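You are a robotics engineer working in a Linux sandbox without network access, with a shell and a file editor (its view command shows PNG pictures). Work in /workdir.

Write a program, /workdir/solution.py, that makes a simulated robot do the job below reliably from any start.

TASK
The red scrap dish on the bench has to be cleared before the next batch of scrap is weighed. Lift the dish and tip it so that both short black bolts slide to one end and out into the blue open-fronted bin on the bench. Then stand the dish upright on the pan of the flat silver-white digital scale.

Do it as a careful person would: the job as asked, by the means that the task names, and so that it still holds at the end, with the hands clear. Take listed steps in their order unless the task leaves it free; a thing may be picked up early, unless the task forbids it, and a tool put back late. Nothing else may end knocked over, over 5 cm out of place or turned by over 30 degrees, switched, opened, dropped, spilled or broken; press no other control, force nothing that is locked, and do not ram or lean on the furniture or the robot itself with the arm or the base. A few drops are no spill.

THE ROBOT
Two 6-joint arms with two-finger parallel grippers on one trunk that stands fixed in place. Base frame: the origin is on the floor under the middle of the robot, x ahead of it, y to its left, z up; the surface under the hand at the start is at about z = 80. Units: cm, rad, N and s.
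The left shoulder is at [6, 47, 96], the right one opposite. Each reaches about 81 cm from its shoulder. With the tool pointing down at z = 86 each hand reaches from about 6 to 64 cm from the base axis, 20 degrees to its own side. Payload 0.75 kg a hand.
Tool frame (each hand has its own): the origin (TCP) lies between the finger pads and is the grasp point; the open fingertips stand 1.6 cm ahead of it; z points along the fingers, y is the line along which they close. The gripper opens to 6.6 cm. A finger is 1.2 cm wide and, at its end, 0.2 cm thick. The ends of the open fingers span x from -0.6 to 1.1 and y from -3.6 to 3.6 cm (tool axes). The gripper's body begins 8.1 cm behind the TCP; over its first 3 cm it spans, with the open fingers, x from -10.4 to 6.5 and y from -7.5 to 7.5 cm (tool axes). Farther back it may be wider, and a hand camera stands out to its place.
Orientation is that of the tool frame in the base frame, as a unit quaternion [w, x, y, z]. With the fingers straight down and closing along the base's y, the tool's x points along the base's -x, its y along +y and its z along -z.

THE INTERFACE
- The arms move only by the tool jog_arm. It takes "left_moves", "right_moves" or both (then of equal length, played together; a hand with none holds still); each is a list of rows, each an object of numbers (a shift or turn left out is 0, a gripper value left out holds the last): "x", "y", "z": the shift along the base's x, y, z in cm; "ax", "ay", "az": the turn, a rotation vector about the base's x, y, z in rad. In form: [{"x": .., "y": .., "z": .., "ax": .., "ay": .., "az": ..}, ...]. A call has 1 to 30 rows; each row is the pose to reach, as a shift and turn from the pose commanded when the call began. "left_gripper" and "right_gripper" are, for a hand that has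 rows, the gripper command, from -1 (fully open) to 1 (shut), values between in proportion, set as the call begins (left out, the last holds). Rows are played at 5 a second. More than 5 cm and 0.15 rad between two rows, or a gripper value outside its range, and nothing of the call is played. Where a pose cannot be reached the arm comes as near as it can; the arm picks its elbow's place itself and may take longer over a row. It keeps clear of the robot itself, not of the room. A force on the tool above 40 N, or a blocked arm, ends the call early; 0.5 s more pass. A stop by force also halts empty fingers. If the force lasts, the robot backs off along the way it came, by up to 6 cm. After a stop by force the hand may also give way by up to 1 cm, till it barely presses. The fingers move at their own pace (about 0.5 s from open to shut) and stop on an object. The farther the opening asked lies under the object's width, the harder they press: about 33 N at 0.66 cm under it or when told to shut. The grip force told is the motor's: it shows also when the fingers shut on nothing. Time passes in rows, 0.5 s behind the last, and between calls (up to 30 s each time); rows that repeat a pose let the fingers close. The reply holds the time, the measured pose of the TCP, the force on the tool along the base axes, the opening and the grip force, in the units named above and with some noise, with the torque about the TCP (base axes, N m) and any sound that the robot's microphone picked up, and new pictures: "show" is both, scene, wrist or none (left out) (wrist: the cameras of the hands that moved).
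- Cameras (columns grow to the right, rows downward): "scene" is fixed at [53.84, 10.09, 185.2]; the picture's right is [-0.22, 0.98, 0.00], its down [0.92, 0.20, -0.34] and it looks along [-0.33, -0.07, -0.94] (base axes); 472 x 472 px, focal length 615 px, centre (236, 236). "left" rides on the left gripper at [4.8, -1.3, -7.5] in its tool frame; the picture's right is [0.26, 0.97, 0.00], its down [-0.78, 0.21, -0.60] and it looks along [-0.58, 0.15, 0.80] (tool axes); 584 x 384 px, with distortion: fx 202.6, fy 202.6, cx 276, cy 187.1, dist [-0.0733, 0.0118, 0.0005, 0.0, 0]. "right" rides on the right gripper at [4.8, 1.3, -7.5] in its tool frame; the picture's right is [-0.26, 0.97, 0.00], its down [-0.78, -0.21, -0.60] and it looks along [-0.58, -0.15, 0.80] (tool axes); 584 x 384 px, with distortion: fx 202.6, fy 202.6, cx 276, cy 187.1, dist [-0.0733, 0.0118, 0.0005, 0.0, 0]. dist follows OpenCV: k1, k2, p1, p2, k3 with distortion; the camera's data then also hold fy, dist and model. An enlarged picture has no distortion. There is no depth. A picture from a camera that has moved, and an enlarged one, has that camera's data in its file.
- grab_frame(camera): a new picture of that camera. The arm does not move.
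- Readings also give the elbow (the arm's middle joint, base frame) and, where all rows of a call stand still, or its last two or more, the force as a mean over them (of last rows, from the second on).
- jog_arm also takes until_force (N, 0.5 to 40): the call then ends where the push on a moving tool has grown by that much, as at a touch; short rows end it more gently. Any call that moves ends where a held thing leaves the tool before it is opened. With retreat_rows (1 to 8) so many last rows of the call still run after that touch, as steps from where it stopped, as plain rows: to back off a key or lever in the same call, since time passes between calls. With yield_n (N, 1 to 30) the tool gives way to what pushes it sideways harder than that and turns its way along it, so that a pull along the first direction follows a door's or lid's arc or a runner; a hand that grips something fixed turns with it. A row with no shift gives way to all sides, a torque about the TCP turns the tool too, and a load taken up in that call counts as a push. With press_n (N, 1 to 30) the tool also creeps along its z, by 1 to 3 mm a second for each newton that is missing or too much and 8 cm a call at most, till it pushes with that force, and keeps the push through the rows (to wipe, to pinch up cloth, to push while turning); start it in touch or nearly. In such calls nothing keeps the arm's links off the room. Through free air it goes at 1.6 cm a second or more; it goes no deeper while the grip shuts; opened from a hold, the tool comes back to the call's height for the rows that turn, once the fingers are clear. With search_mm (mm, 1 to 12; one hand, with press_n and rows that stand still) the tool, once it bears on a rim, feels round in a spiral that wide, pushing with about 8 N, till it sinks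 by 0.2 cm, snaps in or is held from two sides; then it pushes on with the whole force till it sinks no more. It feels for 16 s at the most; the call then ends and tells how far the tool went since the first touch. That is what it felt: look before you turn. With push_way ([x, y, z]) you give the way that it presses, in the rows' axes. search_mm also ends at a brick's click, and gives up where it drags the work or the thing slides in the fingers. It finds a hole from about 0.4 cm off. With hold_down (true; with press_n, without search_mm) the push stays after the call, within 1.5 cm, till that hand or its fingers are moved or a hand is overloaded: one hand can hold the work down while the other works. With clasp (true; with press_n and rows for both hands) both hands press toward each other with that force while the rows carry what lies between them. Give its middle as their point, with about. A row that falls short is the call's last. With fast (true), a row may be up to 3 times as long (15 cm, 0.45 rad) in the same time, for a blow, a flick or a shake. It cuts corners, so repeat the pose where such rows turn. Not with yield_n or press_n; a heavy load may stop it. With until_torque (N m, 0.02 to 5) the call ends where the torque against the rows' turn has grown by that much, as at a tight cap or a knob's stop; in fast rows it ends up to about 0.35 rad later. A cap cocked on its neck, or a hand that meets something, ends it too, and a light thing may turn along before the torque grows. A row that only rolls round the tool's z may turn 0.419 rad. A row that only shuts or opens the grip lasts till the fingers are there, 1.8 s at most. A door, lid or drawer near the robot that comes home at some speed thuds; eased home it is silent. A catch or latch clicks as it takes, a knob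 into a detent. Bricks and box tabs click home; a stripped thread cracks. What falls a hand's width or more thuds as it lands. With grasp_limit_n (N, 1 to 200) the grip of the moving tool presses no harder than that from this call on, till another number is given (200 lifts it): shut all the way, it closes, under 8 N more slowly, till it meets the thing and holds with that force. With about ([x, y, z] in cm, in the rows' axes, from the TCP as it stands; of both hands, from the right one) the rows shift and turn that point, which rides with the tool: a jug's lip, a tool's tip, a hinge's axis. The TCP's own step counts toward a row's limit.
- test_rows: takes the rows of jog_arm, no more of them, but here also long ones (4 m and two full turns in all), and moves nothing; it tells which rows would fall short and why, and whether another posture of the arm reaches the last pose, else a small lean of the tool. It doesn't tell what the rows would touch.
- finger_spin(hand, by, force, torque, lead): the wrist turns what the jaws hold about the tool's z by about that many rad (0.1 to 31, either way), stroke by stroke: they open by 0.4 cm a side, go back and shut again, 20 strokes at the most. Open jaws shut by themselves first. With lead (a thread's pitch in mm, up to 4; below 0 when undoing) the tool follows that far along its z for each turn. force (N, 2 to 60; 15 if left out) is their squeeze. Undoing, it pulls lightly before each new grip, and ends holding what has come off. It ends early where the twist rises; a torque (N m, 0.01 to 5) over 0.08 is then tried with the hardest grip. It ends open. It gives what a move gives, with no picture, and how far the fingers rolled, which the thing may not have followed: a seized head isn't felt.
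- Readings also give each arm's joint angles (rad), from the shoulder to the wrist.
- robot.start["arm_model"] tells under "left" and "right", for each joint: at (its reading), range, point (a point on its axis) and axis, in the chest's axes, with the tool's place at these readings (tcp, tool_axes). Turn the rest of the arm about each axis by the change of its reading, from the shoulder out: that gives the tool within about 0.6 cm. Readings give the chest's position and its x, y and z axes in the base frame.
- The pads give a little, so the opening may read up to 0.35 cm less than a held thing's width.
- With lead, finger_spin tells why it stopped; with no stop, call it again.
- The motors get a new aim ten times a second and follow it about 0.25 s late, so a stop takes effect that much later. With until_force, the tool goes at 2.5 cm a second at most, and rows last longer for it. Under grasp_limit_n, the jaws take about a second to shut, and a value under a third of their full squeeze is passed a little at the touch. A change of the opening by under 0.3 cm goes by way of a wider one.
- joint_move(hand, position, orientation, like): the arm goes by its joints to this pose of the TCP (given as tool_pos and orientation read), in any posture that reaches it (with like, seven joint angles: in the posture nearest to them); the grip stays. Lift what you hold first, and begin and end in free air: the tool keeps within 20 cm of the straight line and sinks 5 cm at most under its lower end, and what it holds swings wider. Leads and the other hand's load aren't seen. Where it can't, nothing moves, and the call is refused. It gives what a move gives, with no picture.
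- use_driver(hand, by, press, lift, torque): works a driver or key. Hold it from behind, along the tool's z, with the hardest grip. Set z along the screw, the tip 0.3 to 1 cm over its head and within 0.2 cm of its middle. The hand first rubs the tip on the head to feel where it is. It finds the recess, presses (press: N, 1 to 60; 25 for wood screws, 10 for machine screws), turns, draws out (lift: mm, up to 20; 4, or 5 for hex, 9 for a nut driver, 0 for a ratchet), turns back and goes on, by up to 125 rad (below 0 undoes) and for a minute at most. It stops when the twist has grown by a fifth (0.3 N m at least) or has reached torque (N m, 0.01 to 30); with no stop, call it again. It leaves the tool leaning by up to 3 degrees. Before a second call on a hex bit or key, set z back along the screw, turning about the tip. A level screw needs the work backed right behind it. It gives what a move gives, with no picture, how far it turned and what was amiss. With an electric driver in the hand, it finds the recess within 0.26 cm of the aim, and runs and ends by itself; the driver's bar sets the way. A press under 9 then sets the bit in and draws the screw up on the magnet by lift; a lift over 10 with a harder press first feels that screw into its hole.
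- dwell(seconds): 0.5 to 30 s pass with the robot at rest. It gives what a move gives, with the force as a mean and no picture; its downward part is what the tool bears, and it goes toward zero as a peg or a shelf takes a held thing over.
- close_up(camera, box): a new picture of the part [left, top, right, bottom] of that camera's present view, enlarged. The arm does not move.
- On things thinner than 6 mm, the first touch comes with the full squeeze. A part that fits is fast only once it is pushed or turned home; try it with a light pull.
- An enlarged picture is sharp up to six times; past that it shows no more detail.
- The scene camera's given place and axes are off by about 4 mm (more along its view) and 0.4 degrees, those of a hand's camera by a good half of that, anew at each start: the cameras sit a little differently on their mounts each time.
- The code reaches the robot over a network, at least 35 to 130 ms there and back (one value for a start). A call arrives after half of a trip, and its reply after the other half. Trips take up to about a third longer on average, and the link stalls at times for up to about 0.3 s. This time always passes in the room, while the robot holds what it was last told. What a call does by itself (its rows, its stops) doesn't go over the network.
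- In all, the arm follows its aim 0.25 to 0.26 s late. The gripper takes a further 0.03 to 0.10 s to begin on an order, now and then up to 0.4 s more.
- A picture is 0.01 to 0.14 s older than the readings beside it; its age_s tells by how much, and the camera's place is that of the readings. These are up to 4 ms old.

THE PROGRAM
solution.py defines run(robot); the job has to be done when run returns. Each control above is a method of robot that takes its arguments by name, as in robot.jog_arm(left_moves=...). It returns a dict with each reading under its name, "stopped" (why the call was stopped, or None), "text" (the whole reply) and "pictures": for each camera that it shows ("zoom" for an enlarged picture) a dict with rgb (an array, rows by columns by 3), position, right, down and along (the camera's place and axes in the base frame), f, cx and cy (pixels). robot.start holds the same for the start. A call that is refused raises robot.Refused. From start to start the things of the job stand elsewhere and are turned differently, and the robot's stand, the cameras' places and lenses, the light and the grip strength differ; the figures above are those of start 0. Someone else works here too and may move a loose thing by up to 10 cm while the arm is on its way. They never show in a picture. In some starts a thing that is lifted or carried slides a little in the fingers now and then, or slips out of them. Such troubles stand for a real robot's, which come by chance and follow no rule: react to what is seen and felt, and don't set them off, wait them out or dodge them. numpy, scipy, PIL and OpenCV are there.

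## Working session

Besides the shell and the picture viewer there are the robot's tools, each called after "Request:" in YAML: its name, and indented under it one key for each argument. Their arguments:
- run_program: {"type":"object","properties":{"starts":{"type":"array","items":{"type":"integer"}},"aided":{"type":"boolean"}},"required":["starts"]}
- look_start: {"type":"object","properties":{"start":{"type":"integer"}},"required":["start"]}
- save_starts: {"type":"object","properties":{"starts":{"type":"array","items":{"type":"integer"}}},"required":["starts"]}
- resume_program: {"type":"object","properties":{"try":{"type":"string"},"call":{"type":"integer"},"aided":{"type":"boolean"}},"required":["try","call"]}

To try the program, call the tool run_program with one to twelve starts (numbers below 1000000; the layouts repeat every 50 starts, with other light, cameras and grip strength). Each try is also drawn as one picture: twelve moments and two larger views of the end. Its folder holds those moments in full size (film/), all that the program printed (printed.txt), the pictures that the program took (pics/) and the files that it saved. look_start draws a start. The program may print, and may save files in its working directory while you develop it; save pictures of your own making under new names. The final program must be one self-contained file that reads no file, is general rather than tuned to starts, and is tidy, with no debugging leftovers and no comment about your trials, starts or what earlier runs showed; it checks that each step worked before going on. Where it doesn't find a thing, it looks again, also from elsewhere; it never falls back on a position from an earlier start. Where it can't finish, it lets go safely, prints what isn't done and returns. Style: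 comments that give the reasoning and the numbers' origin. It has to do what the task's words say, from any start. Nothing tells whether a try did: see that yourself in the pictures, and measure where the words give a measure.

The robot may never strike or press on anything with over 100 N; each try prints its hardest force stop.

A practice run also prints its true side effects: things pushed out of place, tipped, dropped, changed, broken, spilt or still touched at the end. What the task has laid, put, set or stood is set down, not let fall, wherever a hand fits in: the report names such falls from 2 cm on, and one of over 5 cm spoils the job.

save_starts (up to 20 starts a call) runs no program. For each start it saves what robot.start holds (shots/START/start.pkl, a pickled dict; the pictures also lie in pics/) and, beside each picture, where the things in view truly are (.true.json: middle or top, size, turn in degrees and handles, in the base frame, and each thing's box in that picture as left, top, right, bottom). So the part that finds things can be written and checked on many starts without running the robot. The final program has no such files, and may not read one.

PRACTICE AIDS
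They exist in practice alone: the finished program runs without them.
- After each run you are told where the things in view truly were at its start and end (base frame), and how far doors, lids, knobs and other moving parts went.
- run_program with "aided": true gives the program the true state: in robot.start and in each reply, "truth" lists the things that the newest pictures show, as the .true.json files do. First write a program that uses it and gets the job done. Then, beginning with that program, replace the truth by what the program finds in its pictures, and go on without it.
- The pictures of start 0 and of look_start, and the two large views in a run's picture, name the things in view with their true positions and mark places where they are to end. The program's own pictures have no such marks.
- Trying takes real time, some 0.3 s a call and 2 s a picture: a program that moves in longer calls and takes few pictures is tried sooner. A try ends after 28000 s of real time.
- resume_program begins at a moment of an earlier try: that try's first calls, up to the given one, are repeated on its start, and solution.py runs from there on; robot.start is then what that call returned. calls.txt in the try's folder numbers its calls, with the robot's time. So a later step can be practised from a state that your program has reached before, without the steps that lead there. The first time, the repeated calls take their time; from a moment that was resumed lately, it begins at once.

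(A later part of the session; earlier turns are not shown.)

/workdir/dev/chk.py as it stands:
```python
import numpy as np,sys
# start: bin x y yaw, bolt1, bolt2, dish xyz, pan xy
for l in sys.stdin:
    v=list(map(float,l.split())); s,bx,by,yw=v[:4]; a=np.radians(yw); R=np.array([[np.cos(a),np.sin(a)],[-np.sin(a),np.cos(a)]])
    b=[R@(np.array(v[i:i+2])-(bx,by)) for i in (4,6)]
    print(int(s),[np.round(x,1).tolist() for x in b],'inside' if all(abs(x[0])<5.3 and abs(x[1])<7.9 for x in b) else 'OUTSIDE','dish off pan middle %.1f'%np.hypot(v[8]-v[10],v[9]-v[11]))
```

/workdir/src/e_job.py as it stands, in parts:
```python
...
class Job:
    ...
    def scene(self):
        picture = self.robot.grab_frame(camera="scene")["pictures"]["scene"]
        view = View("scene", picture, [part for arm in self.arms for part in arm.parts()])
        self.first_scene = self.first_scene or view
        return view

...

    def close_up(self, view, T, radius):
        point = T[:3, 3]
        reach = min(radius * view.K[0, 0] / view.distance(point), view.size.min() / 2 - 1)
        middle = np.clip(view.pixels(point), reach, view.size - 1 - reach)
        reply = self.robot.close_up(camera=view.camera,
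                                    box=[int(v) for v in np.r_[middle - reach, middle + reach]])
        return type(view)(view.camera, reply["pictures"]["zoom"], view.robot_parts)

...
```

View /workdir/dev/m.png

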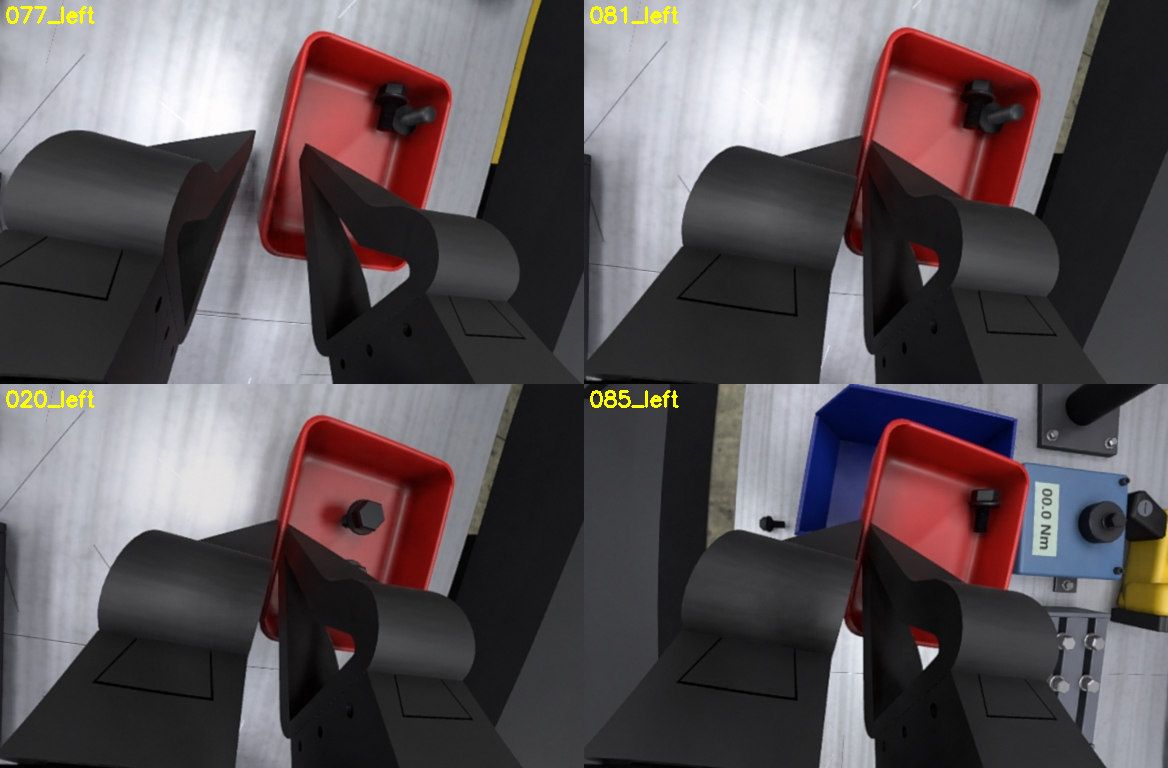

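Request:
run_program:
  starts: [7201,7355,7508,7663,7816,7971,8124,8278,8431,8587,8692,8847]

```text
start 7201: the program ran to its end; ended at 219 s after 165 calls; force stops 0; side effects: none; picture: runs/054_start7201/film.png
truly, at the start (base frame, cm): scrap dish middle [35.0, 0.0, 81.5], turned -90.0 degrees; reject bin middle [31.8, 31.8, 83.7], turned 87.0 degrees; short reject bolt middle [35.0, 1.5, 81.6], turned -90.0 degrees; short reject bolt middle [35.0, -1.5, 81.6], turned -90.0 degrees; digital scale pan top [37.8, -22.0, 81.8], turned -90.0 degrees; digital scale middle [36.0, -22.0, 80.9], turned -90.0 degrees; digital scale tare button middle [27.4, -27.5, 81.9], slid to -0.0 (shut 0.0, open 0.2); flange bolt middle [54.5, 11.0, 82.6], turned -67.0 degrees; flange bolt middle [54.5, 15.5, 82.6], turned -90.0 degrees; flange bolt middle [54.5, 6.5, 82.6], turned -44.0 degrees; alignment pin middle [54.5, -5.0, 82.7], turned -70.0 degrees; left nest clamp middle [60.5, -11.9, 88.2], turned to 0.0 degrees (shut 0.0, open 100.0); alignment pin middle [54.5, -1.5, 82.7], turned -90.0 degrees; flange bolt middle [58.0, 11.0, 82.6], turned 2.0 degrees; flange bolt middle [58.0, 15.5, 82.6], turned -21.0 degrees; flange bolt middle [58.0, 6.5, 82.6], turned 25.0 degrees
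truly, at the end (base frame, cm): scrap dish middle [37.8, -22.3, 83.3], turned -89.0 degrees; reject bin middle [31.8, 31.7, 83.7], turned 87.0 degrees; short reject bolt middle [35.9, 33.0, 81.2], turned -92.0 degrees; short reject bolt middle [34.1, 34.5, 81.2], turned -174.0 degrees; digital scale pan top [37.8, -22.0, 81.8], turned -90.0 degrees; digital scale tare button middle [27.4, -27.5, 81.9], slid to -0.0 (shut 0.0, open 0.2); digital scale middle [36.0, -22.0, 80.9], turned -90.0 degrees
truly, parts that move: digital scale tare button slides from 0 (shut) to 2 (open) mm: -0 at the start, -0 to -0 on the way, -0 at the end; left nest clamp turns from 0 (shut) to 100 (open) degrees: 0 at the start, 0 to 0 on the way, 0 at the end; test bolt turns from 0 (shut) to 790 (open) degrees: 0 at the start, 0 to 0 on the way, 0 at the end; left bench drawer slides from 0 (shut) to 330 (open) mm: 0 at the start, 0 to 0 on the way, 0 at the end; right bench drawer slides from 0 (shut) to 330 (open) mm: 0 at the start, 0 to 0 on the way, 0 at the end
Setback: the left arm stopped: stopped in row 11 (left hand): the held thing left the tool; the commanded pose is now the measured one.
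Setback: the dish has slid too far to be tipped.
Done: both bolts are in the bin and the dish stands on the scale.

start 7355: the program ran to its end; ended at 145 s after 107 calls; force stops 0; side effects: none; picture: runs/054_start7355/film.png
truly, at the start (base frame, cm): scrap dish middle [35.0, -5.0, 81.5], turned -90.0 degrees; reject bin middle [38.0, 24.8, 83.7], turned -98.0 degrees; short reject bolt middle [35.0, -3.5, 81.6], turned -90.0 degrees; short reject bolt middle [35.0, -6.5, 81.6], turned -90.0 degrees; digital scale pan top [37.8, -27.0, 81.8], turned -90.0 degrees; digital scale middle [36.0, -27.0, 80.9], turned -90.0 degrees; digital scale tare button middle [27.4, -32.5, 81.9], slid to -0.0 (shut 0.0, open 0.2); flange bolt middle [54.5, 10.5, 82.6], turned -90.0 degrees; flange bolt middle [54.5, 6.0, 82.6], turned -67.0 degrees; alignment pin middle [54.5, -10.0, 82.7], turned -70.0 degrees; flange bolt middle [54.5, 1.5, 82.6], turned -44.0 degrees; alignment pin middle [54.5, -6.5, 82.7], turned -90.0 degrees; direction switch middle [61.4, 34.0, 107.5], slid to 0.0 (shut 0.0, open 1.2); left nest clamp middle [60.5, -16.9, 88.2], turned to 0.0 degrees (shut 0.0, open 100.0); flange bolt middle [58.0, 10.5, 82.6], turned -21.0 degrees; flange bolt middle [58.0, 6.0, 82.6], turned 2.0 degrees
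truly, at the end (base frame, cm): scrap dish middle [38.1, -27.0, 83.3], turned -86.0 degrees; reject bin middle [38.0, 24.7, 83.7], turned -99.0 degrees; short reject bolt middle [39.9, 26.7, 81.4], turned -162.0 degrees; short reject bolt middle [45.2, 25.0, 81.3], turned -35.0 degrees; digital scale pan top [37.8, -27.0, 81.8], turned -90.0 degrees; digital scale tare button middle [27.4, -32.5, 81.9], slid to -0.0 (shut 0.0, open 0.2); digital scale middle [36.0, -27.0, 80.9], turned -90.0 degrees
truly, parts that move: digital scale tare button slides from 0 (shut) to 2 (open) mm: -0 at the start, -0 to -0 on the way, -0 at the end; direction switch slides from 0 (shut) to 12 (open) mm: 0 at the start, 0 to 0 on the way, 0 at the end; left nest clamp turns from 0 (shut) to 100 (open) degrees: 0 at the start, 0 to 0 on the way, 0 at the end; test bolt turns from 0 (shut) to 790 (open) degrees: 0 at the start, 0 to 0 on the way, 0 at the end
Done: both bolts are in the bin and the dish stands on the scale.

start 7508: the program ran to its end; ended at 141 s after 100 calls; force stops 0; side effects: none; picture: runs/054_start7508/film.png
truly, at the start (base frame, cm): scrap dish middle [35.0, 0.0, 81.5], turned -90.0 degrees; reject bin middle [34.8, 31.4, 83.7], turned 124.0 degrees; short reject bolt middle [35.0, 1.5, 81.6], turned -90.0 degrees; short reject bolt middle [35.0, -1.5, 81.6], turned -90.0 degrees; digital scale pan top [37.8, -22.0, 81.8], turned -90.0 degrees; digital scale middle [36.0, -22.0, 80.9], turned -90.0 degrees; digital scale tare button middle [27.4, -27.5, 81.9], slid to -0.0 (shut 0.0, open 0.2); direction switch middle [61.4, 39.0, 107.5], slid to 0.0 (shut 0.0, open 1.2); flange bolt middle [54.5, 15.5, 82.6], turned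 -90.0 degrees; flange bolt middle [54.5, 11.0, 82.6], turned -67.0 degrees; flange bolt middle [54.5, 6.5, 82.6], turned -44.0 degrees; battery pack middle [62.0, 42.0, 111.9], turned -90.0 degrees; flange bolt middle [58.0, 15.5, 82.6], turned -21.0 degrees; flange bolt middle [58.0, 11.0, 82.6], turned 2.0 degrees; left nest clamp middle [60.5, -11.9, 88.2], turned to 0.0 degrees (shut 0.0, open 100.0); alignment pin middle [54.5, -5.0, 82.7], turned -70.0 degrees
truly, at the end (base frame, cm): scrap dish middle [37.7, -21.7, 83.3], turned -86.0 degrees; reject bin middle [34.8, 31.4, 83.7], turned 124.0 degrees; short reject bolt middle [35.3, 34.3, 81.2], turned 15.0 degrees; short reject bolt middle [36.4, 37.5, 81.4], turned -90.0 degrees; digital scale pan top [37.8, -22.0, 81.8], turned -90.0 degrees; digital scale tare button middle [27.4, -27.5, 81.9], slid to -0.0 (shut 0.0, open 0.2); digital scale middle [36.0, -22.0, 80.9], turned -90.0 degrees
truly, parts that move: digital scale tare button slides from 0 (shut) to 2 (open) mm: -0 at the start, -0 to -0 on the way, -0 at the end; direction switch slides from 0 (shut) to 12 (open) mm: 0 at the start, 0 to 0 on the way, 0 at the end; left nest clamp turns from 0 (shut) to 100 (open) degrees: 0 at the start, 0 to 0 on the way, 0 at the end; test bolt turns from 0 (shut) to 790 (open) degrees: 0 at the start, 0 to 0 on the way, 0 at the end; left bench drawer slides from 0 (shut) to 330 (open) mm: 0 at the start, 0 to 0 on the way, 0 at the end; right bench drawer slides from 0 (shut) to 330 (open) mm: 0 at the start, 0 to 0 on the way, 0 at the end
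Done: both bolts are in the bin and the dish stands on the scale.

start 7663: the program ran to its end; ended at 139 s after 102 calls; force stops 0; side effects: none; picture: runs/054_start7663/film.png
truly, at the start (base frame, cm): scrap dish middle [35.0, 0.0, 81.5], turned -90.0 degrees; reject bin middle [29.3, 31.4, 83.7], turned -13.0 degrees; short reject bolt middle [35.0, 1.5, 81.6], turned -90.0 degrees; short reject bolt middle [35.0, -1.5, 81.6], turned -90.0 degrees; digital scale pan top [37.8, -22.0, 81.8], turned -90.0 degrees; digital scale middle [36.0, -22.0, 80.9], turned -90.0 degrees; digital scale tare button middle [27.4, -27.5, 81.9], slid to -0.0 (shut 0.0, open 0.2); direction switch middle [61.4, 39.0, 107.5], slid to 0.0 (shut 0.0, open 1.2); flange bolt middle [54.5, 15.5, 82.6], turned -90.0 degrees; flange bolt middle [54.5, 11.0, 82.6], turned -67.0 degrees; battery pack middle [62.0, 42.0, 111.9], turned -90.0 degrees; flange bolt middle [54.5, 6.5, 82.6], turned -44.0 degrees; flange bolt middle [58.0, 15.5, 82.6], turned -21.0 degrees; flange bolt middle [58.0, 11.0, 82.6], turned 2.0 degrees; test bolt middle [60.0, 27.5, 85.6], turned to 0.0 degrees (shut 0.0, open 790.0); cordless nutrunner middle [62.0, 42.0, 95.3], turned -90.0 degrees
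truly, at the end (base frame, cm): scrap dish middle [37.8, -22.4, 83.3], turned -95.0 degrees; reject bin middle [29.3, 31.4, 83.7], turned -13.0 degrees; short reject bolt middle [29.0, 28.1, 81.4], turned -64.0 degrees; short reject bolt middle [30.9, 36.3, 81.4], turned -119.0 degrees; digital scale pan top [37.8, -22.0, 81.8], turned -90.0 degrees; digital scale tare button middle [27.4, -27.5, 81.9], slid to -0.0 (shut 0.0, open 0.2); digital scale middle [36.0, -22.0, 80.9], turned -90.0 degrees
truly, parts that move: digital scale tare button slides from 0 (shut) to 2 (open) mm: -0 at the start, -0 to -0 on the way, -0 at the end; direction switch slides from 0 (shut) to 12 (open) mm: 0 at the start, 0 to 0 on the way, 0 at the end; test bolt turns from 0 (shut) to 790 (open) degrees: 0 at the start, 0 to 0 on the way, 0 at the end; left nest clamp turns from 0 (shut) to 100 (open) degrees: 0 at the start, 0 to 0 on the way, 0 at the end; left bench drawer slides from 0 (shut) to 330 (open) mm: 0 at the start, 0 to 0 on the way, 0 at the end; right bench drawer slides from 0 (shut) to 330 (open) mm: 0 at the start, 0 to 0 on the way, 0 at the end
Done: both bolts are in the bin and the dish stands on the scale.

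start 7816: the program ran to its end; ended at 147 s after 110 calls; force stops 0; side effects: none; picture: runs/054_start7816/film.png
truly, at the start (base frame, cm): scrap dish middle [35.0, 0.0, 81.5], turned -90.0 degrees; reject bin middle [39.7, 29.7, 83.7], turned 129.0 degrees; short reject bolt middle [35.0, 1.5, 81.6], turned -90.0 degrees; short reject bolt middle [35.0, -1.5, 81.6], turned -90.0 degrees; digital scale pan top [37.8, -22.0, 81.8], turned -90.0 degrees; digital scale middle [36.0, -22.0, 80.9], turned -90.0 degrees; digital scale tare button middle [27.4, -27.5, 81.9], slid to -0.0 (shut 0.0, open 0.2); flange bolt middle [54.5, 11.0, 82.6], turned -67.0 degrees; left nest clamp middle [60.5, -11.9, 88.2], turned to 0.0 degrees (shut 0.0, open 100.0); flange bolt middle [54.5, 15.5, 82.6], turned -90.0 degrees; alignment pin middle [54.5, -5.0, 82.7], turned -70.0 degrees; flange bolt middle [54.5, 6.5, 82.6], turned -44.0 degrees; alignment pin middle [54.5, -1.5, 82.7], turned -90.0 degrees; flange bolt middle [58.0, 11.0, 82.6], turned 2.0 degrees; flange bolt middle [58.0, 15.5, 82.6], turned -21.0 degrees; flange bolt middle [58.0, 6.5, 82.6], turned 25.0 degrees
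truly, at the end (base frame, cm): scrap dish middle [37.3, -22.2, 83.3], turned -89.0 degrees; reject bin middle [39.7, 29.7, 83.7], turned 129.0 degrees; short reject bolt middle [42.2, 30.4, 81.2], turned 149.0 degrees; short reject bolt middle [35.4, 26.9, 81.2], turned -39.0 degrees; digital scale pan top [37.8, -22.0, 81.8], turned -90.0 degrees; digital scale tare button middle [27.4, -27.5, 81.9], slid to -0.0 (shut 0.0, open 0.2); digital scale middle [36.0, -22.0, 80.9], turned -90.0 degrees
truly, parts that move: digital scale tare button slides from 0 (shut) to 2 (open) mm: -0 at the start, -0 to -0 on the way, -0 at the end; left nest clamp turns from 0 (shut) to 100 (open) degrees: 0 at the start, 0 to 0 on the way, 0 at the end; test bolt turns from 0 (shut) to 790 (open) degrees: 0 at the start, 0 to 0 on the way, 0 at the end; direction switch slides from 0 (shut) to 12 (open) mm: 0 at the start, 0 to 0 on the way, 0 at the end; nutrunner trigger slides from 0 (shut) to 6 (open) mm: -0 at the start, -0 to -0 on the way, -0 at the end
Setback: the dish is not where it was.
Done: both bolts are in the bin and the dish stands on the scale.

start 7971: the program ran to its end; ended at 128 s after 101 calls; force stops 0; side effects: none; picture: runs/054_start7971/film.png
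truly, at the start (base frame, cm): scrap dish middle [35.0, 0.0, 81.5], turned -90.0 degrees; reject bin middle [39.5, 24.0, 83.7], turned 98.0 degrees; short reject bolt middle [35.0, 1.5, 81.6], turned -90.0 degrees; short reject bolt middle [35.0, -1.5, 81.6], turned -90.0 degrees; digital scale pan top [37.8, -22.0, 81.8], turned -90.0 degrees; digital scale middle [36.0, -22.0, 80.9], turned -90.0 degrees; digital scale tare button middle [27.4, -27.5, 81.9], slid to -0.0 (shut 0.0, open 0.2); flange bolt middle [54.5, 11.0, 82.6], turned -67.0 degrees; flange bolt middle [54.5, 6.5, 82.6], turned -44.0 degrees; flange bolt middle [54.5, 15.5, 82.6], turned -90.0 degrees; left nest clamp middle [60.5, -11.9, 88.2], turned to 0.0 degrees (shut 0.0, open 100.0); alignment pin middle [54.5, -5.0, 82.7], turned -70.0 degrees; alignment pin middle [54.5, -1.5, 82.7], turned -90.0 degrees; flange bolt middle [58.0, 11.0, 82.6], turned 2.0 degrees; flange bolt middle [58.0, 6.5, 82.6], turned 25.0 degrees; flange bolt middle [58.0, 15.5, 82.6], turned -21.0 degrees
truly, at the end (base frame, cm): scrap dish middle [37.6, -21.8, 83.3], turned -93.0 degrees; reject bin middle [39.5, 24.2, 83.7], turned 99.0 degrees; short reject bolt middle [38.6, 28.5, 81.2], turned 83.0 degrees; short reject bolt middle [32.7, 27.1, 81.2], turned 65.0 degrees; digital scale pan top [37.8, -22.0, 81.8], turned -90.0 degrees; digital scale tare button middle [27.4, -27.5, 81.9], slid to -0.0 (shut 0.0, open 0.2); digital scale middle [36.0, -22.0, 80.9], turned -90.0 degrees
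truly, parts that move: digital scale tare button slides from 0 (shut) to 2 (open) mm: -0 at the start, -0 to -0 on the way, -0 at the end; left nest clamp turns from 0 (shut) to 100 (open) degrees: 0 at the start, 0 to 0 on the way, 0 at the end; test bolt turns from 0 (shut) to 790 (open) degrees: 0 at the start, 0 to 0 on the way, 0 at the end; direction switch slides from 0 (shut) to 12 (open) mm: 0 at the start, 0 to 0 on the way, 0 at the end; nutrunner trigger slides from 0 (shut) to 6 (open) mm: -0 at the start, -0 to -0 on the way, -0 at the end; right bench drawer slides from 0 (shut) to 330 (open) mm: 0 at the start, 0 to 0 on the way, 0 at the end
Done: both bolts are in the bin and the dish stands on the scale.

start 8124: the program ran to its end; ended at 395 s after 185 calls; force stops 0; side effects: none; picture: runs/054_start8124/film.png
truly, at the start (base frame, cm): scrap dish middle [35.0, -5.0, 81.5], turned -90.0 degrees; reject bin middle [36.1, 12.7, 83.7], turned -178.0 degrees; short reject bolt middle [35.0, -3.5, 81.6], turned -90.0 degrees; short reject bolt middle [35.0, -6.5, 81.6], turned -90.0 degrees; digital scale pan top [37.8, -27.0, 81.8], turned -90.0 degrees; digital scale middle [36.0, -27.0, 80.9], turned -90.0 degrees; digital scale tare button middle [27.4, -32.5, 81.9], slid to -0.0 (shut 0.0, open 0.2); left nest clamp middle [60.5, -16.9, 88.2], turned to 0.0 degrees (shut 0.0, open 100.0); alignment pin middle [54.5, -10.0, 82.7], turned -70.0 degrees; flange bolt middle [54.5, 6.0, 82.6], turned -67.0 degrees; flange bolt middle [54.5, 10.5, 82.6], turned -90.0 degrees; flange bolt middle [54.5, 1.5, 82.6], turned -44.0 degrees; alignment pin middle [54.5, -6.5, 82.7], turned -90.0 degrees; flange bolt middle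 [58.0, 6.0, 82.6], turned 2.0 degrees; flange bolt middle [58.0, 10.5, 82.6], turned -21.0 degrees; flange bolt middle [58.0, 1.5, 82.6], turned 25.0 degrees
truly, at the end (base frame, cm): scrap dish middle [35.5, -25.0, 83.3], turned -35.0 degrees; reject bin middle [36.1, 12.7, 83.7], turned -179.0 degrees; short reject bolt middle [32.2, 5.6, 81.2], turned -38.0 degrees; short reject bolt middle [36.2, 12.8, 81.2], turned 16.0 degrees; digital scale pan top [37.8, -27.0, 81.8], turned -90.0 degrees; digital scale tare button middle [27.4, -32.5, 81.9], slid to -0.0 (shut 0.0, open 0.2); digital scale middle [36.0, -27.0, 80.9], turned -90.0 degrees
truly, parts that move: digital scale tare button slides from 0 (shut) to 2 (open) mm: -0 at the start, -0 to -0 on the way, -0 at the end; left nest clamp turns from 0 (shut) to 100 (open) degrees: 0 at the start, 0 to 0 on the way, 0 at the end; test bolt turns from 0 (shut) to 790 (open) degrees: 0 at the start, 0 to 0 on the way, 0 at the end; right bench drawer slides from 0 (shut) to 330 (open) mm: 0 at the start, 0 to 0 on the way, 0 at the end
Setback: no place for the dish is within reach.
Done: both bolts are in the bin and the dish stands on the scale.

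start 8278: the program ran to its end; ended at 126 s after 103 calls; force stops 0; side effects: none; picture: runs/054_start8278/film.png
truly, at the start (base frame, cm): scrap dish middle [35.0, 0.0, 81.5], turned -90.0 degrees; reject bin middle [38.9, 27.0, 83.7], turned -163.0 degrees; short reject bolt middle [35.0, 1.5, 81.6], turned -90.0 degrees; short reject bolt middle [35.0, -1.5, 81.6], turned -90.0 degrees; digital scale pan top [37.8, -22.0, 81.8], turned -90.0 degrees; digital scale middle [36.0, -22.0, 80.9], turned -90.0 degrees; digital scale tare button middle [27.4, -27.5, 81.9], slid to -0.0 (shut 0.0, open 0.2); flange bolt middle [54.5, 11.0, 82.6], turned -67.0 degrees; flange bolt middle [54.5, 15.5, 82.6], turned -90.0 degrees; left nest clamp middle [60.5, -11.9, 88.2], turned to 0.0 degrees (shut 0.0, open 100.0); alignment pin middle [54.5, -5.0, 82.7], turned -70.0 degrees; flange bolt middle [54.5, 6.5, 82.6], turned -44.0 degrees; alignment pin middle [54.5, -1.5, 82.7], turned -90.0 degrees; flange bolt middle [58.0, 11.0, 82.6], turned 2.0 degrees; flange bolt middle [58.0, 15.5, 82.6], turned -21.0 degrees; flange bolt middle [58.0, 6.5, 82.6], turned 25.0 degrees
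truly, at the end (base frame, cm): scrap dish middle [37.4, -22.1, 83.3], turned -91.0 degrees; reject bin middle [38.9, 27.0, 83.7], turned -163.0 degrees; short reject bolt middle [37.2, 21.5, 81.2], turned -63.0 degrees; short reject bolt middle [36.0, 21.9, 81.2], turned 173.0 degrees; digital scale pan top [37.8, -22.0, 81.8], turned -90.0 degrees; digital scale tare button middle [27.4, -27.5, 81.9], slid to -0.0 (shut 0.0, open 0.2); digital scale middle [36.0, -22.0, 80.9], turned -90.0 degrees
truly, parts that move: digital scale tare button slides from 0 (shut) to 2 (open) mm: -0 at the start, -0 to -0 on the way, -0 at the end; left nest clamp turns from 0 (shut) to 100 (open) degrees: 0 at the start, 0 to 0 on the way, 0 at the end; test bolt turns from 0 (shut) to 790 (open) degrees: 0 at the start, 0 to 0 on the way, 0 at the end; scanner trigger slides from 0 (shut) to 4 (open) mm: -0 at the start, -0 to -0 on the way, -0 at the end
Done: both bolts are in the bin and the dish stands on the scale.

start 8431: the program ran to its end; ended at 153 s after 110 calls; force stops 0; side effects: none; picture: runs/054_start8431/film.png
truly, at the start (base frame, cm): scrap dish middle [35.0, 0.0, 81.5], turned -90.0 degrees; reject bin middle [40.1, 31.1, 83.7], turned -17.0 degrees; short reject bolt middle [35.0, 1.5, 81.6], turned -90.0 degrees; short reject bolt middle [35.0, -1.5, 81.6], turned -90.0 degrees; digital scale pan top [37.8, -22.0, 81.8], turned -90.0 degrees; digital scale middle [36.0, -22.0, 80.9], turned -90.0 degrees; digital scale tare button middle [27.4, -27.5, 81.9], slid to -0.0 (shut 0.0, open 0.2); direction switch middle [61.4, 39.0, 107.5], slid to 0.0 (shut 0.0, open 1.2); flange bolt middle [54.5, 15.5, 82.6],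 turned -90.0 degrees; flange bolt middle [54.5, 11.0, 82.6], turned -67.0 degrees; flange bolt middle [54.5, 6.5, 82.6], turned -44.0 degrees; battery pack middle [62.0, 42.0, 111.9], turned -90.0 degrees; flange bolt middle [58.0, 15.5, 82.6], turned -21.0 degrees; alignment pin middle [54.5, -5.0, 82.7], turned -70.0 degrees; flange bolt middle [58.0, 11.0, 82.6], turned 2.0 degrees; left nest clamp middle [60.5, -11.9, 88.2], turned to 0.0 degrees (shut 0.0, open 100.0)
truly, at the end (base frame, cm): scrap dish middle [37.9, -21.8, 83.3], turned -90.0 degrees; reject bin middle [40.1, 31.2, 83.7], turned -17.0 degrees; short reject bolt middle [37.8, 32.0, 81.2], turned -29.0 degrees; short reject bolt middle [36.2, 32.7, 81.2], turned -12.0 degrees; digital scale pan top [37.8, -22.0, 81.8], turned -90.0 degrees; digital scale tare button middle [27.4, -27.5, 81.9], slid to -0.0 (shut 0.0, open 0.2); digital scale middle [36.0, -22.0, 80.9], turned -90.0 degrees
truly, parts that move: digital scale tare button slides from 0 (shut) to 2 (open) mm: -0 at the start, -0 to -0 on the way, -0 at the end; direction switch slides from 0 (shut) to 12 (open) mm: 0 at the start, 0 to 0 on the way, 0 at the end; left nest clamp turns from 0 (shut) to 100 (open) degrees: 0 at the start, 0 to 0 on the way, 0 at the end; test bolt turns from 0 (shut) to 790 (open) degrees: 0 at the start, 0 to 0 on the way, 0 at the end; scanner trigger slides from 0 (shut) to 4 (open) mm: -0 at the start, -0 to -0 on the way, -0 at the end
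Setback: the dish has been moved.
Done: both bolts are in the bin and the dish stands on the scale.

start 8587: the program ran to its end; ended at 162 s after 115 calls; force stops 0; side effects: none; picture: runs/054_start8587/film.png
truly, at the start (base frame, cm): scrap dish middle [35.0, 0.0, 81.5], turned -90.0 degrees; reject bin middle [38.5, 30.0, 83.7], turned -89.0 degrees; short reject bolt middle [35.0, 1.5, 81.6], turned -90.0 degrees; short reject bolt middle [35.0, -1.5, 81.6], turned -90.0 degrees; digital scale pan top [37.8, -22.0, 81.8], turned -90.0 degrees; digital scale middle [36.0, -22.0, 80.9], turned -90.0 degrees; digital scale tare button middle [27.4, -27.5, 81.9], slid to -0.0 (shut 0.0, open 0.2); flange bolt middle [54.5, 11.0, 82.6], turned -67.0 degrees; flange bolt middle [54.5, 15.5, 82.6], turned -90.0 degrees; flange bolt middle [54.5, 6.5, 82.6], turned -44.0 degrees; alignment pin middle [54.5, -5.0, 82.7], turned -70.0 degrees; left nest clamp middle [60.5, -11.9, 88.2], turned to 0.0 degrees (shut 0.0, open 100.0); alignment pin middle [54.5, -1.5, 82.7], turned -90.0 degrees; flange bolt middle [58.0, 11.0, 82.6], turned 2.0 degrees; flange bolt middle [58.0, 15.5, 82.6], turned -21.0 degrees; flange bolt middle [58.0, 6.5, 82.6], turned 25.0 degrees
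truly, at the end (base frame, cm): scrap dish middle [37.7, -21.9, 83.3], turned -95.0 degrees; reject bin middle [38.5, 30.3, 83.7], turned -88.0 degrees; short reject bolt middle [41.2, 27.8, 81.4], turned 55.0 degrees; digital scale pan top [37.8, -22.0, 81.8], turned -90.0 degrees; digital scale tare button middle [27.4, -27.5, 81.9], slid to -0.0 (shut 0.0, open 0.2); digital scale middle [36.0, -22.0, 80.9], turned -90.0 degrees
truly, parts that move: digital scale tare button slides from 0 (shut) to 2 (open) mm: -0 at the start, -0 to -0 on the way, -0 at the end; left nest clamp turns from 0 (shut) to 100 (open) degrees: 0 at the start, 0 to 0 on the way, 0 at the end; test bolt turns from 0 (shut) to 790 (open) degrees: 0 at the start, 0 to 0 on the way, 0 at the end; direction switch slides from 0 (shut) to 12 (open) mm: 0 at the start, 0 to 0 on the way, 0 at the end; right bench drawer slides from 0 (shut) to 330 (open) mm: 0 at the start, 0 to 0 on the way, 0 at the end
Setback: the dish has been moved.
Done: both bolts are in the bin and the dish stands on the scale.

start 8692: the program ran to its end; ended at 176 s after 131 calls; force stops 0; side effects: none; picture: runs/054_start8692/film.png
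truly, at the start (base frame, cm): scrap dish middle [35.0, 5.0, 81.5], turned -90.0 degrees; reject bin middle [30.5, 32.6, 83.7], turned -23.0 degrees; short reject bolt middle [35.0, 6.5, 81.6], turned -90.0 degrees; short reject bolt middle [35.0, 3.5, 81.6], turned -90.0 degrees; digital scale pan top [37.8, -17.0, 81.8], turned -90.0 degrees; digital scale middle [36.0, -17.0, 80.9], turned -90.0 degrees; digital scale tare button middle [27.4, -22.5, 81.9], slid to -0.0 (shut 0.0, open 0.2); flange bolt middle [54.5, 20.5, 82.6], turned -90.0 degrees; flange bolt middle [54.5, 16.0, 82.6], turned -67.0 degrees; flange bolt middle [54.5, 11.5, 82.6], turned -44.0 degrees; left nest clamp middle [60.5, -6.9, 88.2], turned to 0.0 degrees (shut 0.0, open 100.0); alignment pin middle [54.5, 0.0, 82.7], turned -70.0 degrees; direction switch middle [61.4, 44.0, 107.5], slid to 0.0 (shut 0.0, open 1.2); flange bolt middle [58.0, 20.5, 82.6], turned -21.0 degrees; flange bolt middle [58.0, 16.0, 82.6], turned 2.0 degrees; alignment pin middle [54.5, 3.5, 82.7], turned -90.0 degrees
truly, at the end (base frame, cm): scrap dish middle [38.1, -16.7, 83.3], turned -91.0 degrees; reject bin middle [30.5, 32.7, 83.7], turned -23.0 degrees; short reject bolt middle [29.7, 36.5, 81.2], turned -8.0 degrees; short reject bolt middle [32.7, 34.3, 81.7], turned 121.0 degrees; digital scale pan top [37.8, -17.0, 81.8], turned -90.0 degrees; digital scale tare button middle [27.4, -22.5, 81.9], slid to -0.0 (shut 0.0, open 0.2); digital scale middle [36.0, -17.0, 80.9], turned -90.0 degrees
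truly, parts that move: digital scale tare button slides from 0 (shut) to 2 (open) mm: -0 at the start, -0 to -0 on the way, -0 at the end; left nest clamp turns from 0 (shut) to 100 (open) degrees: 0 at the start, 0 to 0 on the way, 0 at the end; direction switch slides from 0 (shut) to 12 (open) mm: 0 at the start, 0 to 0 on the way, 0 at the end; scanner trigger slides from 0 (shut) to 4 (open) mm: -0 at the start, -0 to -0 on the way, -0 at the end; right bench drawer slides from 0 (shut) to 330 (open) mm: 0 at the start, 0 to 0 on the way, 0 at the end
Setback: the dish is not where it was.
Setback: the dish is not in the fingers.
Done: both bolts are in the bin and the dish stands on the scale.

start 8847: the program ran to its end; ended at 196 s after 150 calls; force stops 0; side effects: none; picture: runs/054_start8847/film.png
truly, at the start (base frame, cm): scrap dish middle [35.0, 0.0, 81.5], turned -90.0 degrees; reject bin middle [43.0, 27.6, 83.7], turned 82.0 degrees; short reject bolt middle [35.0, 1.5, 81.6], turned -90.0 degrees; short reject bolt middle [35.0, -1.5, 81.6], turned -90.0 degrees; digital scale pan top [37.8, -22.0, 81.8], turned -90.0 degrees; digital scale middle [36.0, -22.0, 80.9], turned -90.0 degrees; digital scale tare button middle [27.4, -27.5, 81.9], slid to -0.0 (shut 0.0, open 0.2); direction switch middle [61.4, 39.0, 107.5], slid to 0.0 (shut 0.0, open 1.2); flange bolt middle [54.5, 15.5, 82.6], turned -90.0 degrees; flange bolt middle [54.5, 11.0, 82.6], turned -67.0 degrees; flange bolt middle [54.5, 6.5, 82.6], turned -44.0 degrees; battery pack middle [62.0, 42.0, 111.9], turned -90.0 degrees; flange bolt middle [58.0, 15.5, 82.6], turned -21.0 degrees; flange bolt middle [58.0, 11.0, 82.6], turned 2.0 degrees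; alignment pin middle [54.5, -5.0, 82.7], turned -70.0 degrees; left nest clamp middle [60.5, -11.9, 88.2], turned to 0.0 degrees (shut 0.0, open 100.0)
truly, at the end (base frame, cm): scrap dish middle [37.4, -22.3, 83.3], turned -94.0 degrees; reject bin middle [43.0, 27.7, 83.7], turned 82.0 degrees; short reject bolt middle [47.8, 24.2, 81.2], turned -158.0 degrees; short reject bolt middle [43.4, 24.3, 81.2], turned 179.0 degrees; digital scale pan top [37.8, -22.0, 81.8], turned -90.0 degrees; digital scale tare button middle [27.4, -27.5, 81.9], slid to -0.0 (shut 0.0, open 0.2); digital scale middle [36.0, -22.0, 80.9], turned -90.0 degrees
truly, parts that move: digital scale tare button slides from 0 (shut) to 2 (open) mm: -0 at the start, -0 to -0 on the way, -0 at the end; direction switch slides from 0 (shut) to 12 (open) mm: 0 at the start, 0 to 0 on the way, 0 at the end; left nest clamp turns from 0 (shut) to 100 (open) degrees: 0 at the start, 0 to 0 on the way, 0 at the end; test bolt turns from 0 (shut) to 790 (open) degrees: 0 at the start, 0 to 0 on the way, 0 at the end
Setback: the dish has slid too far to be tipped.
Done: both bolts are in the bin and the dish stands on the scale.
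```

```bash
cd /workdir && grep -n -i -E "trial|earlier run|start [0-9]|truth|debug|todo|imwrite|open\(|pickle|\.json|practice" solution.py; grep -n "print(" solution.py; python3 -m pyflakes solution.py 2>&1 | head; cmp solution.py runs/053_start4426/solution.py && echo "same as run"
```

```text
1516:            print(f"Setback: {setback}.")
1520:        print(f"Not done: {'; '.join(job.undone())}.")
1522:        print("Done: both bolts are in the bin and the dish stands on the scale.")
python3.13: No module named pyflakes
same as run
```

```bash
cd /workdir && python3 dev/chk.py <<EOF
7201 31.8 31.7 87 35.9 33.0 34.1 34.5 37.8 -22.3 37.8 -22.0
7355 38.0 24.7 -99 39.9 26.7 45.2 25.0 38.1 -27.0 37.8 -27.0
7508 34.8 31.4 124 35.3 34.3 36.4 37.5 37.7 -21.7 37.8 -22.0
7663 29.3 31.4 -13 29.0 28.1 30.9 36.3 37.8 -22.4 37.8 -22.0
7816 39.7 29.7 129 42.2 30.4 35.4 26.9 37.3 -22.2 37.8 -22.0
7971 39.5 24.2 99 38.6 28.5 32.7 27.1 37.6 -21.8 37.8 -22.0
8124 36.1 12.7 -179 32.2 5.6 36.2 12.8 35.5 -25.0 37.8 -27.0
8278 38.9 27.0 -163 37.2 21.5 36.0 21.9 37.4 -22.1 37.8 -22.0
8431 40.1 31.2 -17 37.8 32.0 36.2 32.7 37.9 -21.8 37.8 -22.0
8587 38.5 30.3 -88 41.2 27.8 41.2 27.8 37.7 -21.9 37.8 -22.0
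8692 30.5 32.7 -23 29.7 36.5 32.7 34.3 38.1 -16.7 37.8 -17.0
8847 43.0 27.7 82 47.8 24.2 43.4 24.3 37.4 -22.3 37.8 -22.0
EOF
ls runs/054_start8124/pics/*.png | xargs -n1 basename | tr '\n' ' '; echo; awk '{printf "%s:%s:%s ", $1,$2,$4}' runs/054_start8124/calls.txt | sed 's/grab_frame/g/g; s/jog_arm/J/g; s/close_up/z/g'; echo;  ls runs/054_start8587/pics/*.png | xargs -n1 basename | tr '\n' ' '
```

```text
7201 [[1.5, -4.0], [2.9, -2.2]] inside dish off pan middle 0.3
7355 [[-2.3, 1.6], [-1.4, 7.1]] inside dish off pan middle 0.3
7508 [[2.1, -2.0], [4.2, -4.7]] inside dish off pan middle 0.3
7663 [[0.5, -3.3], [0.5, 5.1]] inside dish off pan middle 0.4
7816 [[-1.0, -2.4], [0.5, 5.1]] inside dish off pan middle 0.5
7971 [[4.4, 0.2], [3.9, 6.3]] inside dish off pan middle 0.3
8124 [[4.0, 7.0], [-0.1, -0.1]] inside dish off pan middle 3.0
8278 [[3.2, 4.8], [4.3, 4.0]] inside dish off pan middle 0.4
8431 [[-2.4, 0.1], [-4.2, 0.3]] inside dish off pan middle 0.2
8587 [[2.6, 2.6], [2.6, 2.6]] inside dish off pan middle 0.1
8692 [[-2.2, 3.2], [1.4, 2.3]] inside dish off pan middle 0.4
8847 [[-2.8, -5.2], [-3.3, -0.9]] inside dish off pan middle 0.5
000_left.png 000_right.png 000_scene.png 004_scene.png 005_zoom.png 008_left.png 012_left.png 016_right.png 020_right.png 023_scene.png 026_right.png 028_right.png 030_right.png 031_scene.png 033_right.png 037_right.png 038_scene.png 041_right.png 042_scene.png 043_zoom.png 045_scene.png 064_scene.png 065_zoom.png 068_left.png 072_left.png 076_right.png 080_right.png 082_scene.png 084_left.png 086_left.png 088_left.png 090_scene.png 093_left.png 097_left.png 098_scene.png 101_left.png 102_scene.png 103_zoom.png 105_left.png 106_scene.png 107_zoom.png 109_scene.png 110_zoom.png 115_left.png 116_scene.png 118_left.png 119_scene.png 141_scene.png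 142_zoom.png 144_left.png 148_left.png 151_right.png 154_scene.png 155_scene.png 156_zoom.png 158_left.png 159_zoom.png 162_right.png 164_right.png 166_right.png 167_scene.png 169_right.png 172_right.png 173_scene.png 175_right.png 176_scene.png 177_zoom.png 179_scene.png 198_scene.png 199_zoom.png 201_left.png 205_left.png 208_right.png 210_scene.png 
1:3.5:J 2:7.1:J 3:7.2:g 4:7.5:z 5:14.9:J 6:15.0:g 7:26.8:J 8:29.5:J 9:29.6:g 10:37.3:J 11:40.4:J 12:40.6:g 13:50.1:J 14:53.0:J 15:53.2:g 16:60.6:J 17:60.8:g 18:73.9:J 19:74.1:g 20:75.5:J 21:75.6:g 22:76.9:J 23:77.1:g 24:77.3:g 25:81.7:J 26:81.8:g 27:83.7:J 28:85.4:J 29:85.5:g 30:85.7:g 31:92.9:J 32:93.0:g 33:93.3:g 34:96.4:z 35:97.4:J 36:97.5:g 37:101.6:J 38:102.6:J 39:103.5:J 40:104.4:J 41:105.2:J 42:106.1:J 43:106.9:J 44:107.7:J 45:108.5:J 46:109.4:J 47:110.2:J 48:111.1:J 49:112.9:J 50:114.8:J 51:119.3:J 52:119.4:g 53:119.8:z 54:127.3:J 55:127.4:g 56:138.5:J 57:141.2:J 58:141.3:g 59:149.0:J 60:152.2:J 61:152.3:g 62:164.2:J 63:167.1:J 64:167.2:g 65:170.4:J 66:170.5:g 67:176.8:J 68:177.0:g 69:178.2:J 70:178.3:g 71:179.5:J 72:179.7:g 73:179.9:g 74:185.6:J 75:186.6:J 76:186.7:g 77:188.7:J 78:190.4:J 79:190.5:g 80:190.8:g 81:197.9:J 82:200.5:J 83:200.7:g 84:200.9:g 85:201.2:z 86:205.4:J 87:205.5:g 88:205.8:g 89:206.0:z 90:209.0:J 91:209.1:g 92:209.3:z 93:213.3:J 94:214.9:dwell 95:220.6:J 96:220.8:g 97:221.1:g 98:225.9:J 99:226.0:g 100:226.3:g 101:236.4:J 102:240.5:J 103:241.3:J 104:242.2:J 105:243.0:J 106:243.8:J 107:244.7:J 108:245.7:J 109:246.6:J 110:247.4:J 111:248.4:J 112:249.2:J 113:250.1:J 114:250.9:J 115:251.7:J 116:252.6:J 117:254.8:J 118:256.7:J 119:261.0:J 120:261.1:g 121:261.3:z 122:268.9:J 123:269.0:g 124:280.2:J 125:282.9:J 126:283.0:g 127:291.2:J 128:294.3:J 129:294.4:g 130:297.8:J 131:298.0:g 132:298.2:g 133:298.5:z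 134:301.8:J 135:301.9:g 136:302.2:z 137:305.4:J 138:308.7:J 139:308.9:g 140:310.3:J 141:310.4:g 142:311.6:J 143:311.7:g 144:312.0:g 145:317.8:J 146:318.0:g 147:320.0:J 148:321.6:J 149:321.8:g 150:322.1:g 151:329.2:J 152:329.3:g 153:329.6:g 154:334.2:z 155:335.2:J 156:335.3:g 157:340.4:J 158:341.3:J 159:342.1:J 160:342.9:J 161:343.8:J 162:344.6:J 163:345.5:J 164:346.3:J 165:347.2:J 166:348.0:J 167:348.9:J 168:349.7:J 169:350.6:J 170:351.4:J 171:353.2:J 172:355.1:J 173:357.9:J 174:358.1:g 175:358.4:z 176:366.1:J 177:366.3:g 178:377.7:J 179:380.4:J 180:380.6:g 181:387.9:J 182:391.0:J 183:391.3:g 184:394.9:J 185:395.0:g 
000_left.png 000_right.png 000_scene.png 004_scene.png 005_zoom.png 006_scene.png 009_left.png 011_left.png 013_left.png 015_left.png 016_scene.png 018_left.png 022_left.png 023_scene.png 026_left.png 027_scene.png 028_zoom.png 030_left.png 031_scene.png 032_zoom.png 034_scene.png 035_zoom.png 041_left.png 042_scene.png 045_left.png 046_scene.png 047_zoom.png 049_scene.png 072_scene.png 073_zoom.png 074_scene.png 075_scene.png 076_zoom.png 079_right.png 081_right.png 085_scene.png 086_zoom.png 087_scene.png 090_right.png 092_right.png 094_right.png 095_scene.png 098_right.png 102_right.png 103_scene.png 105_right.png 106_scene.png 107_zoom.png 109_scene.png 131_scene.png 132_zoom.png 133_scene.png 
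```

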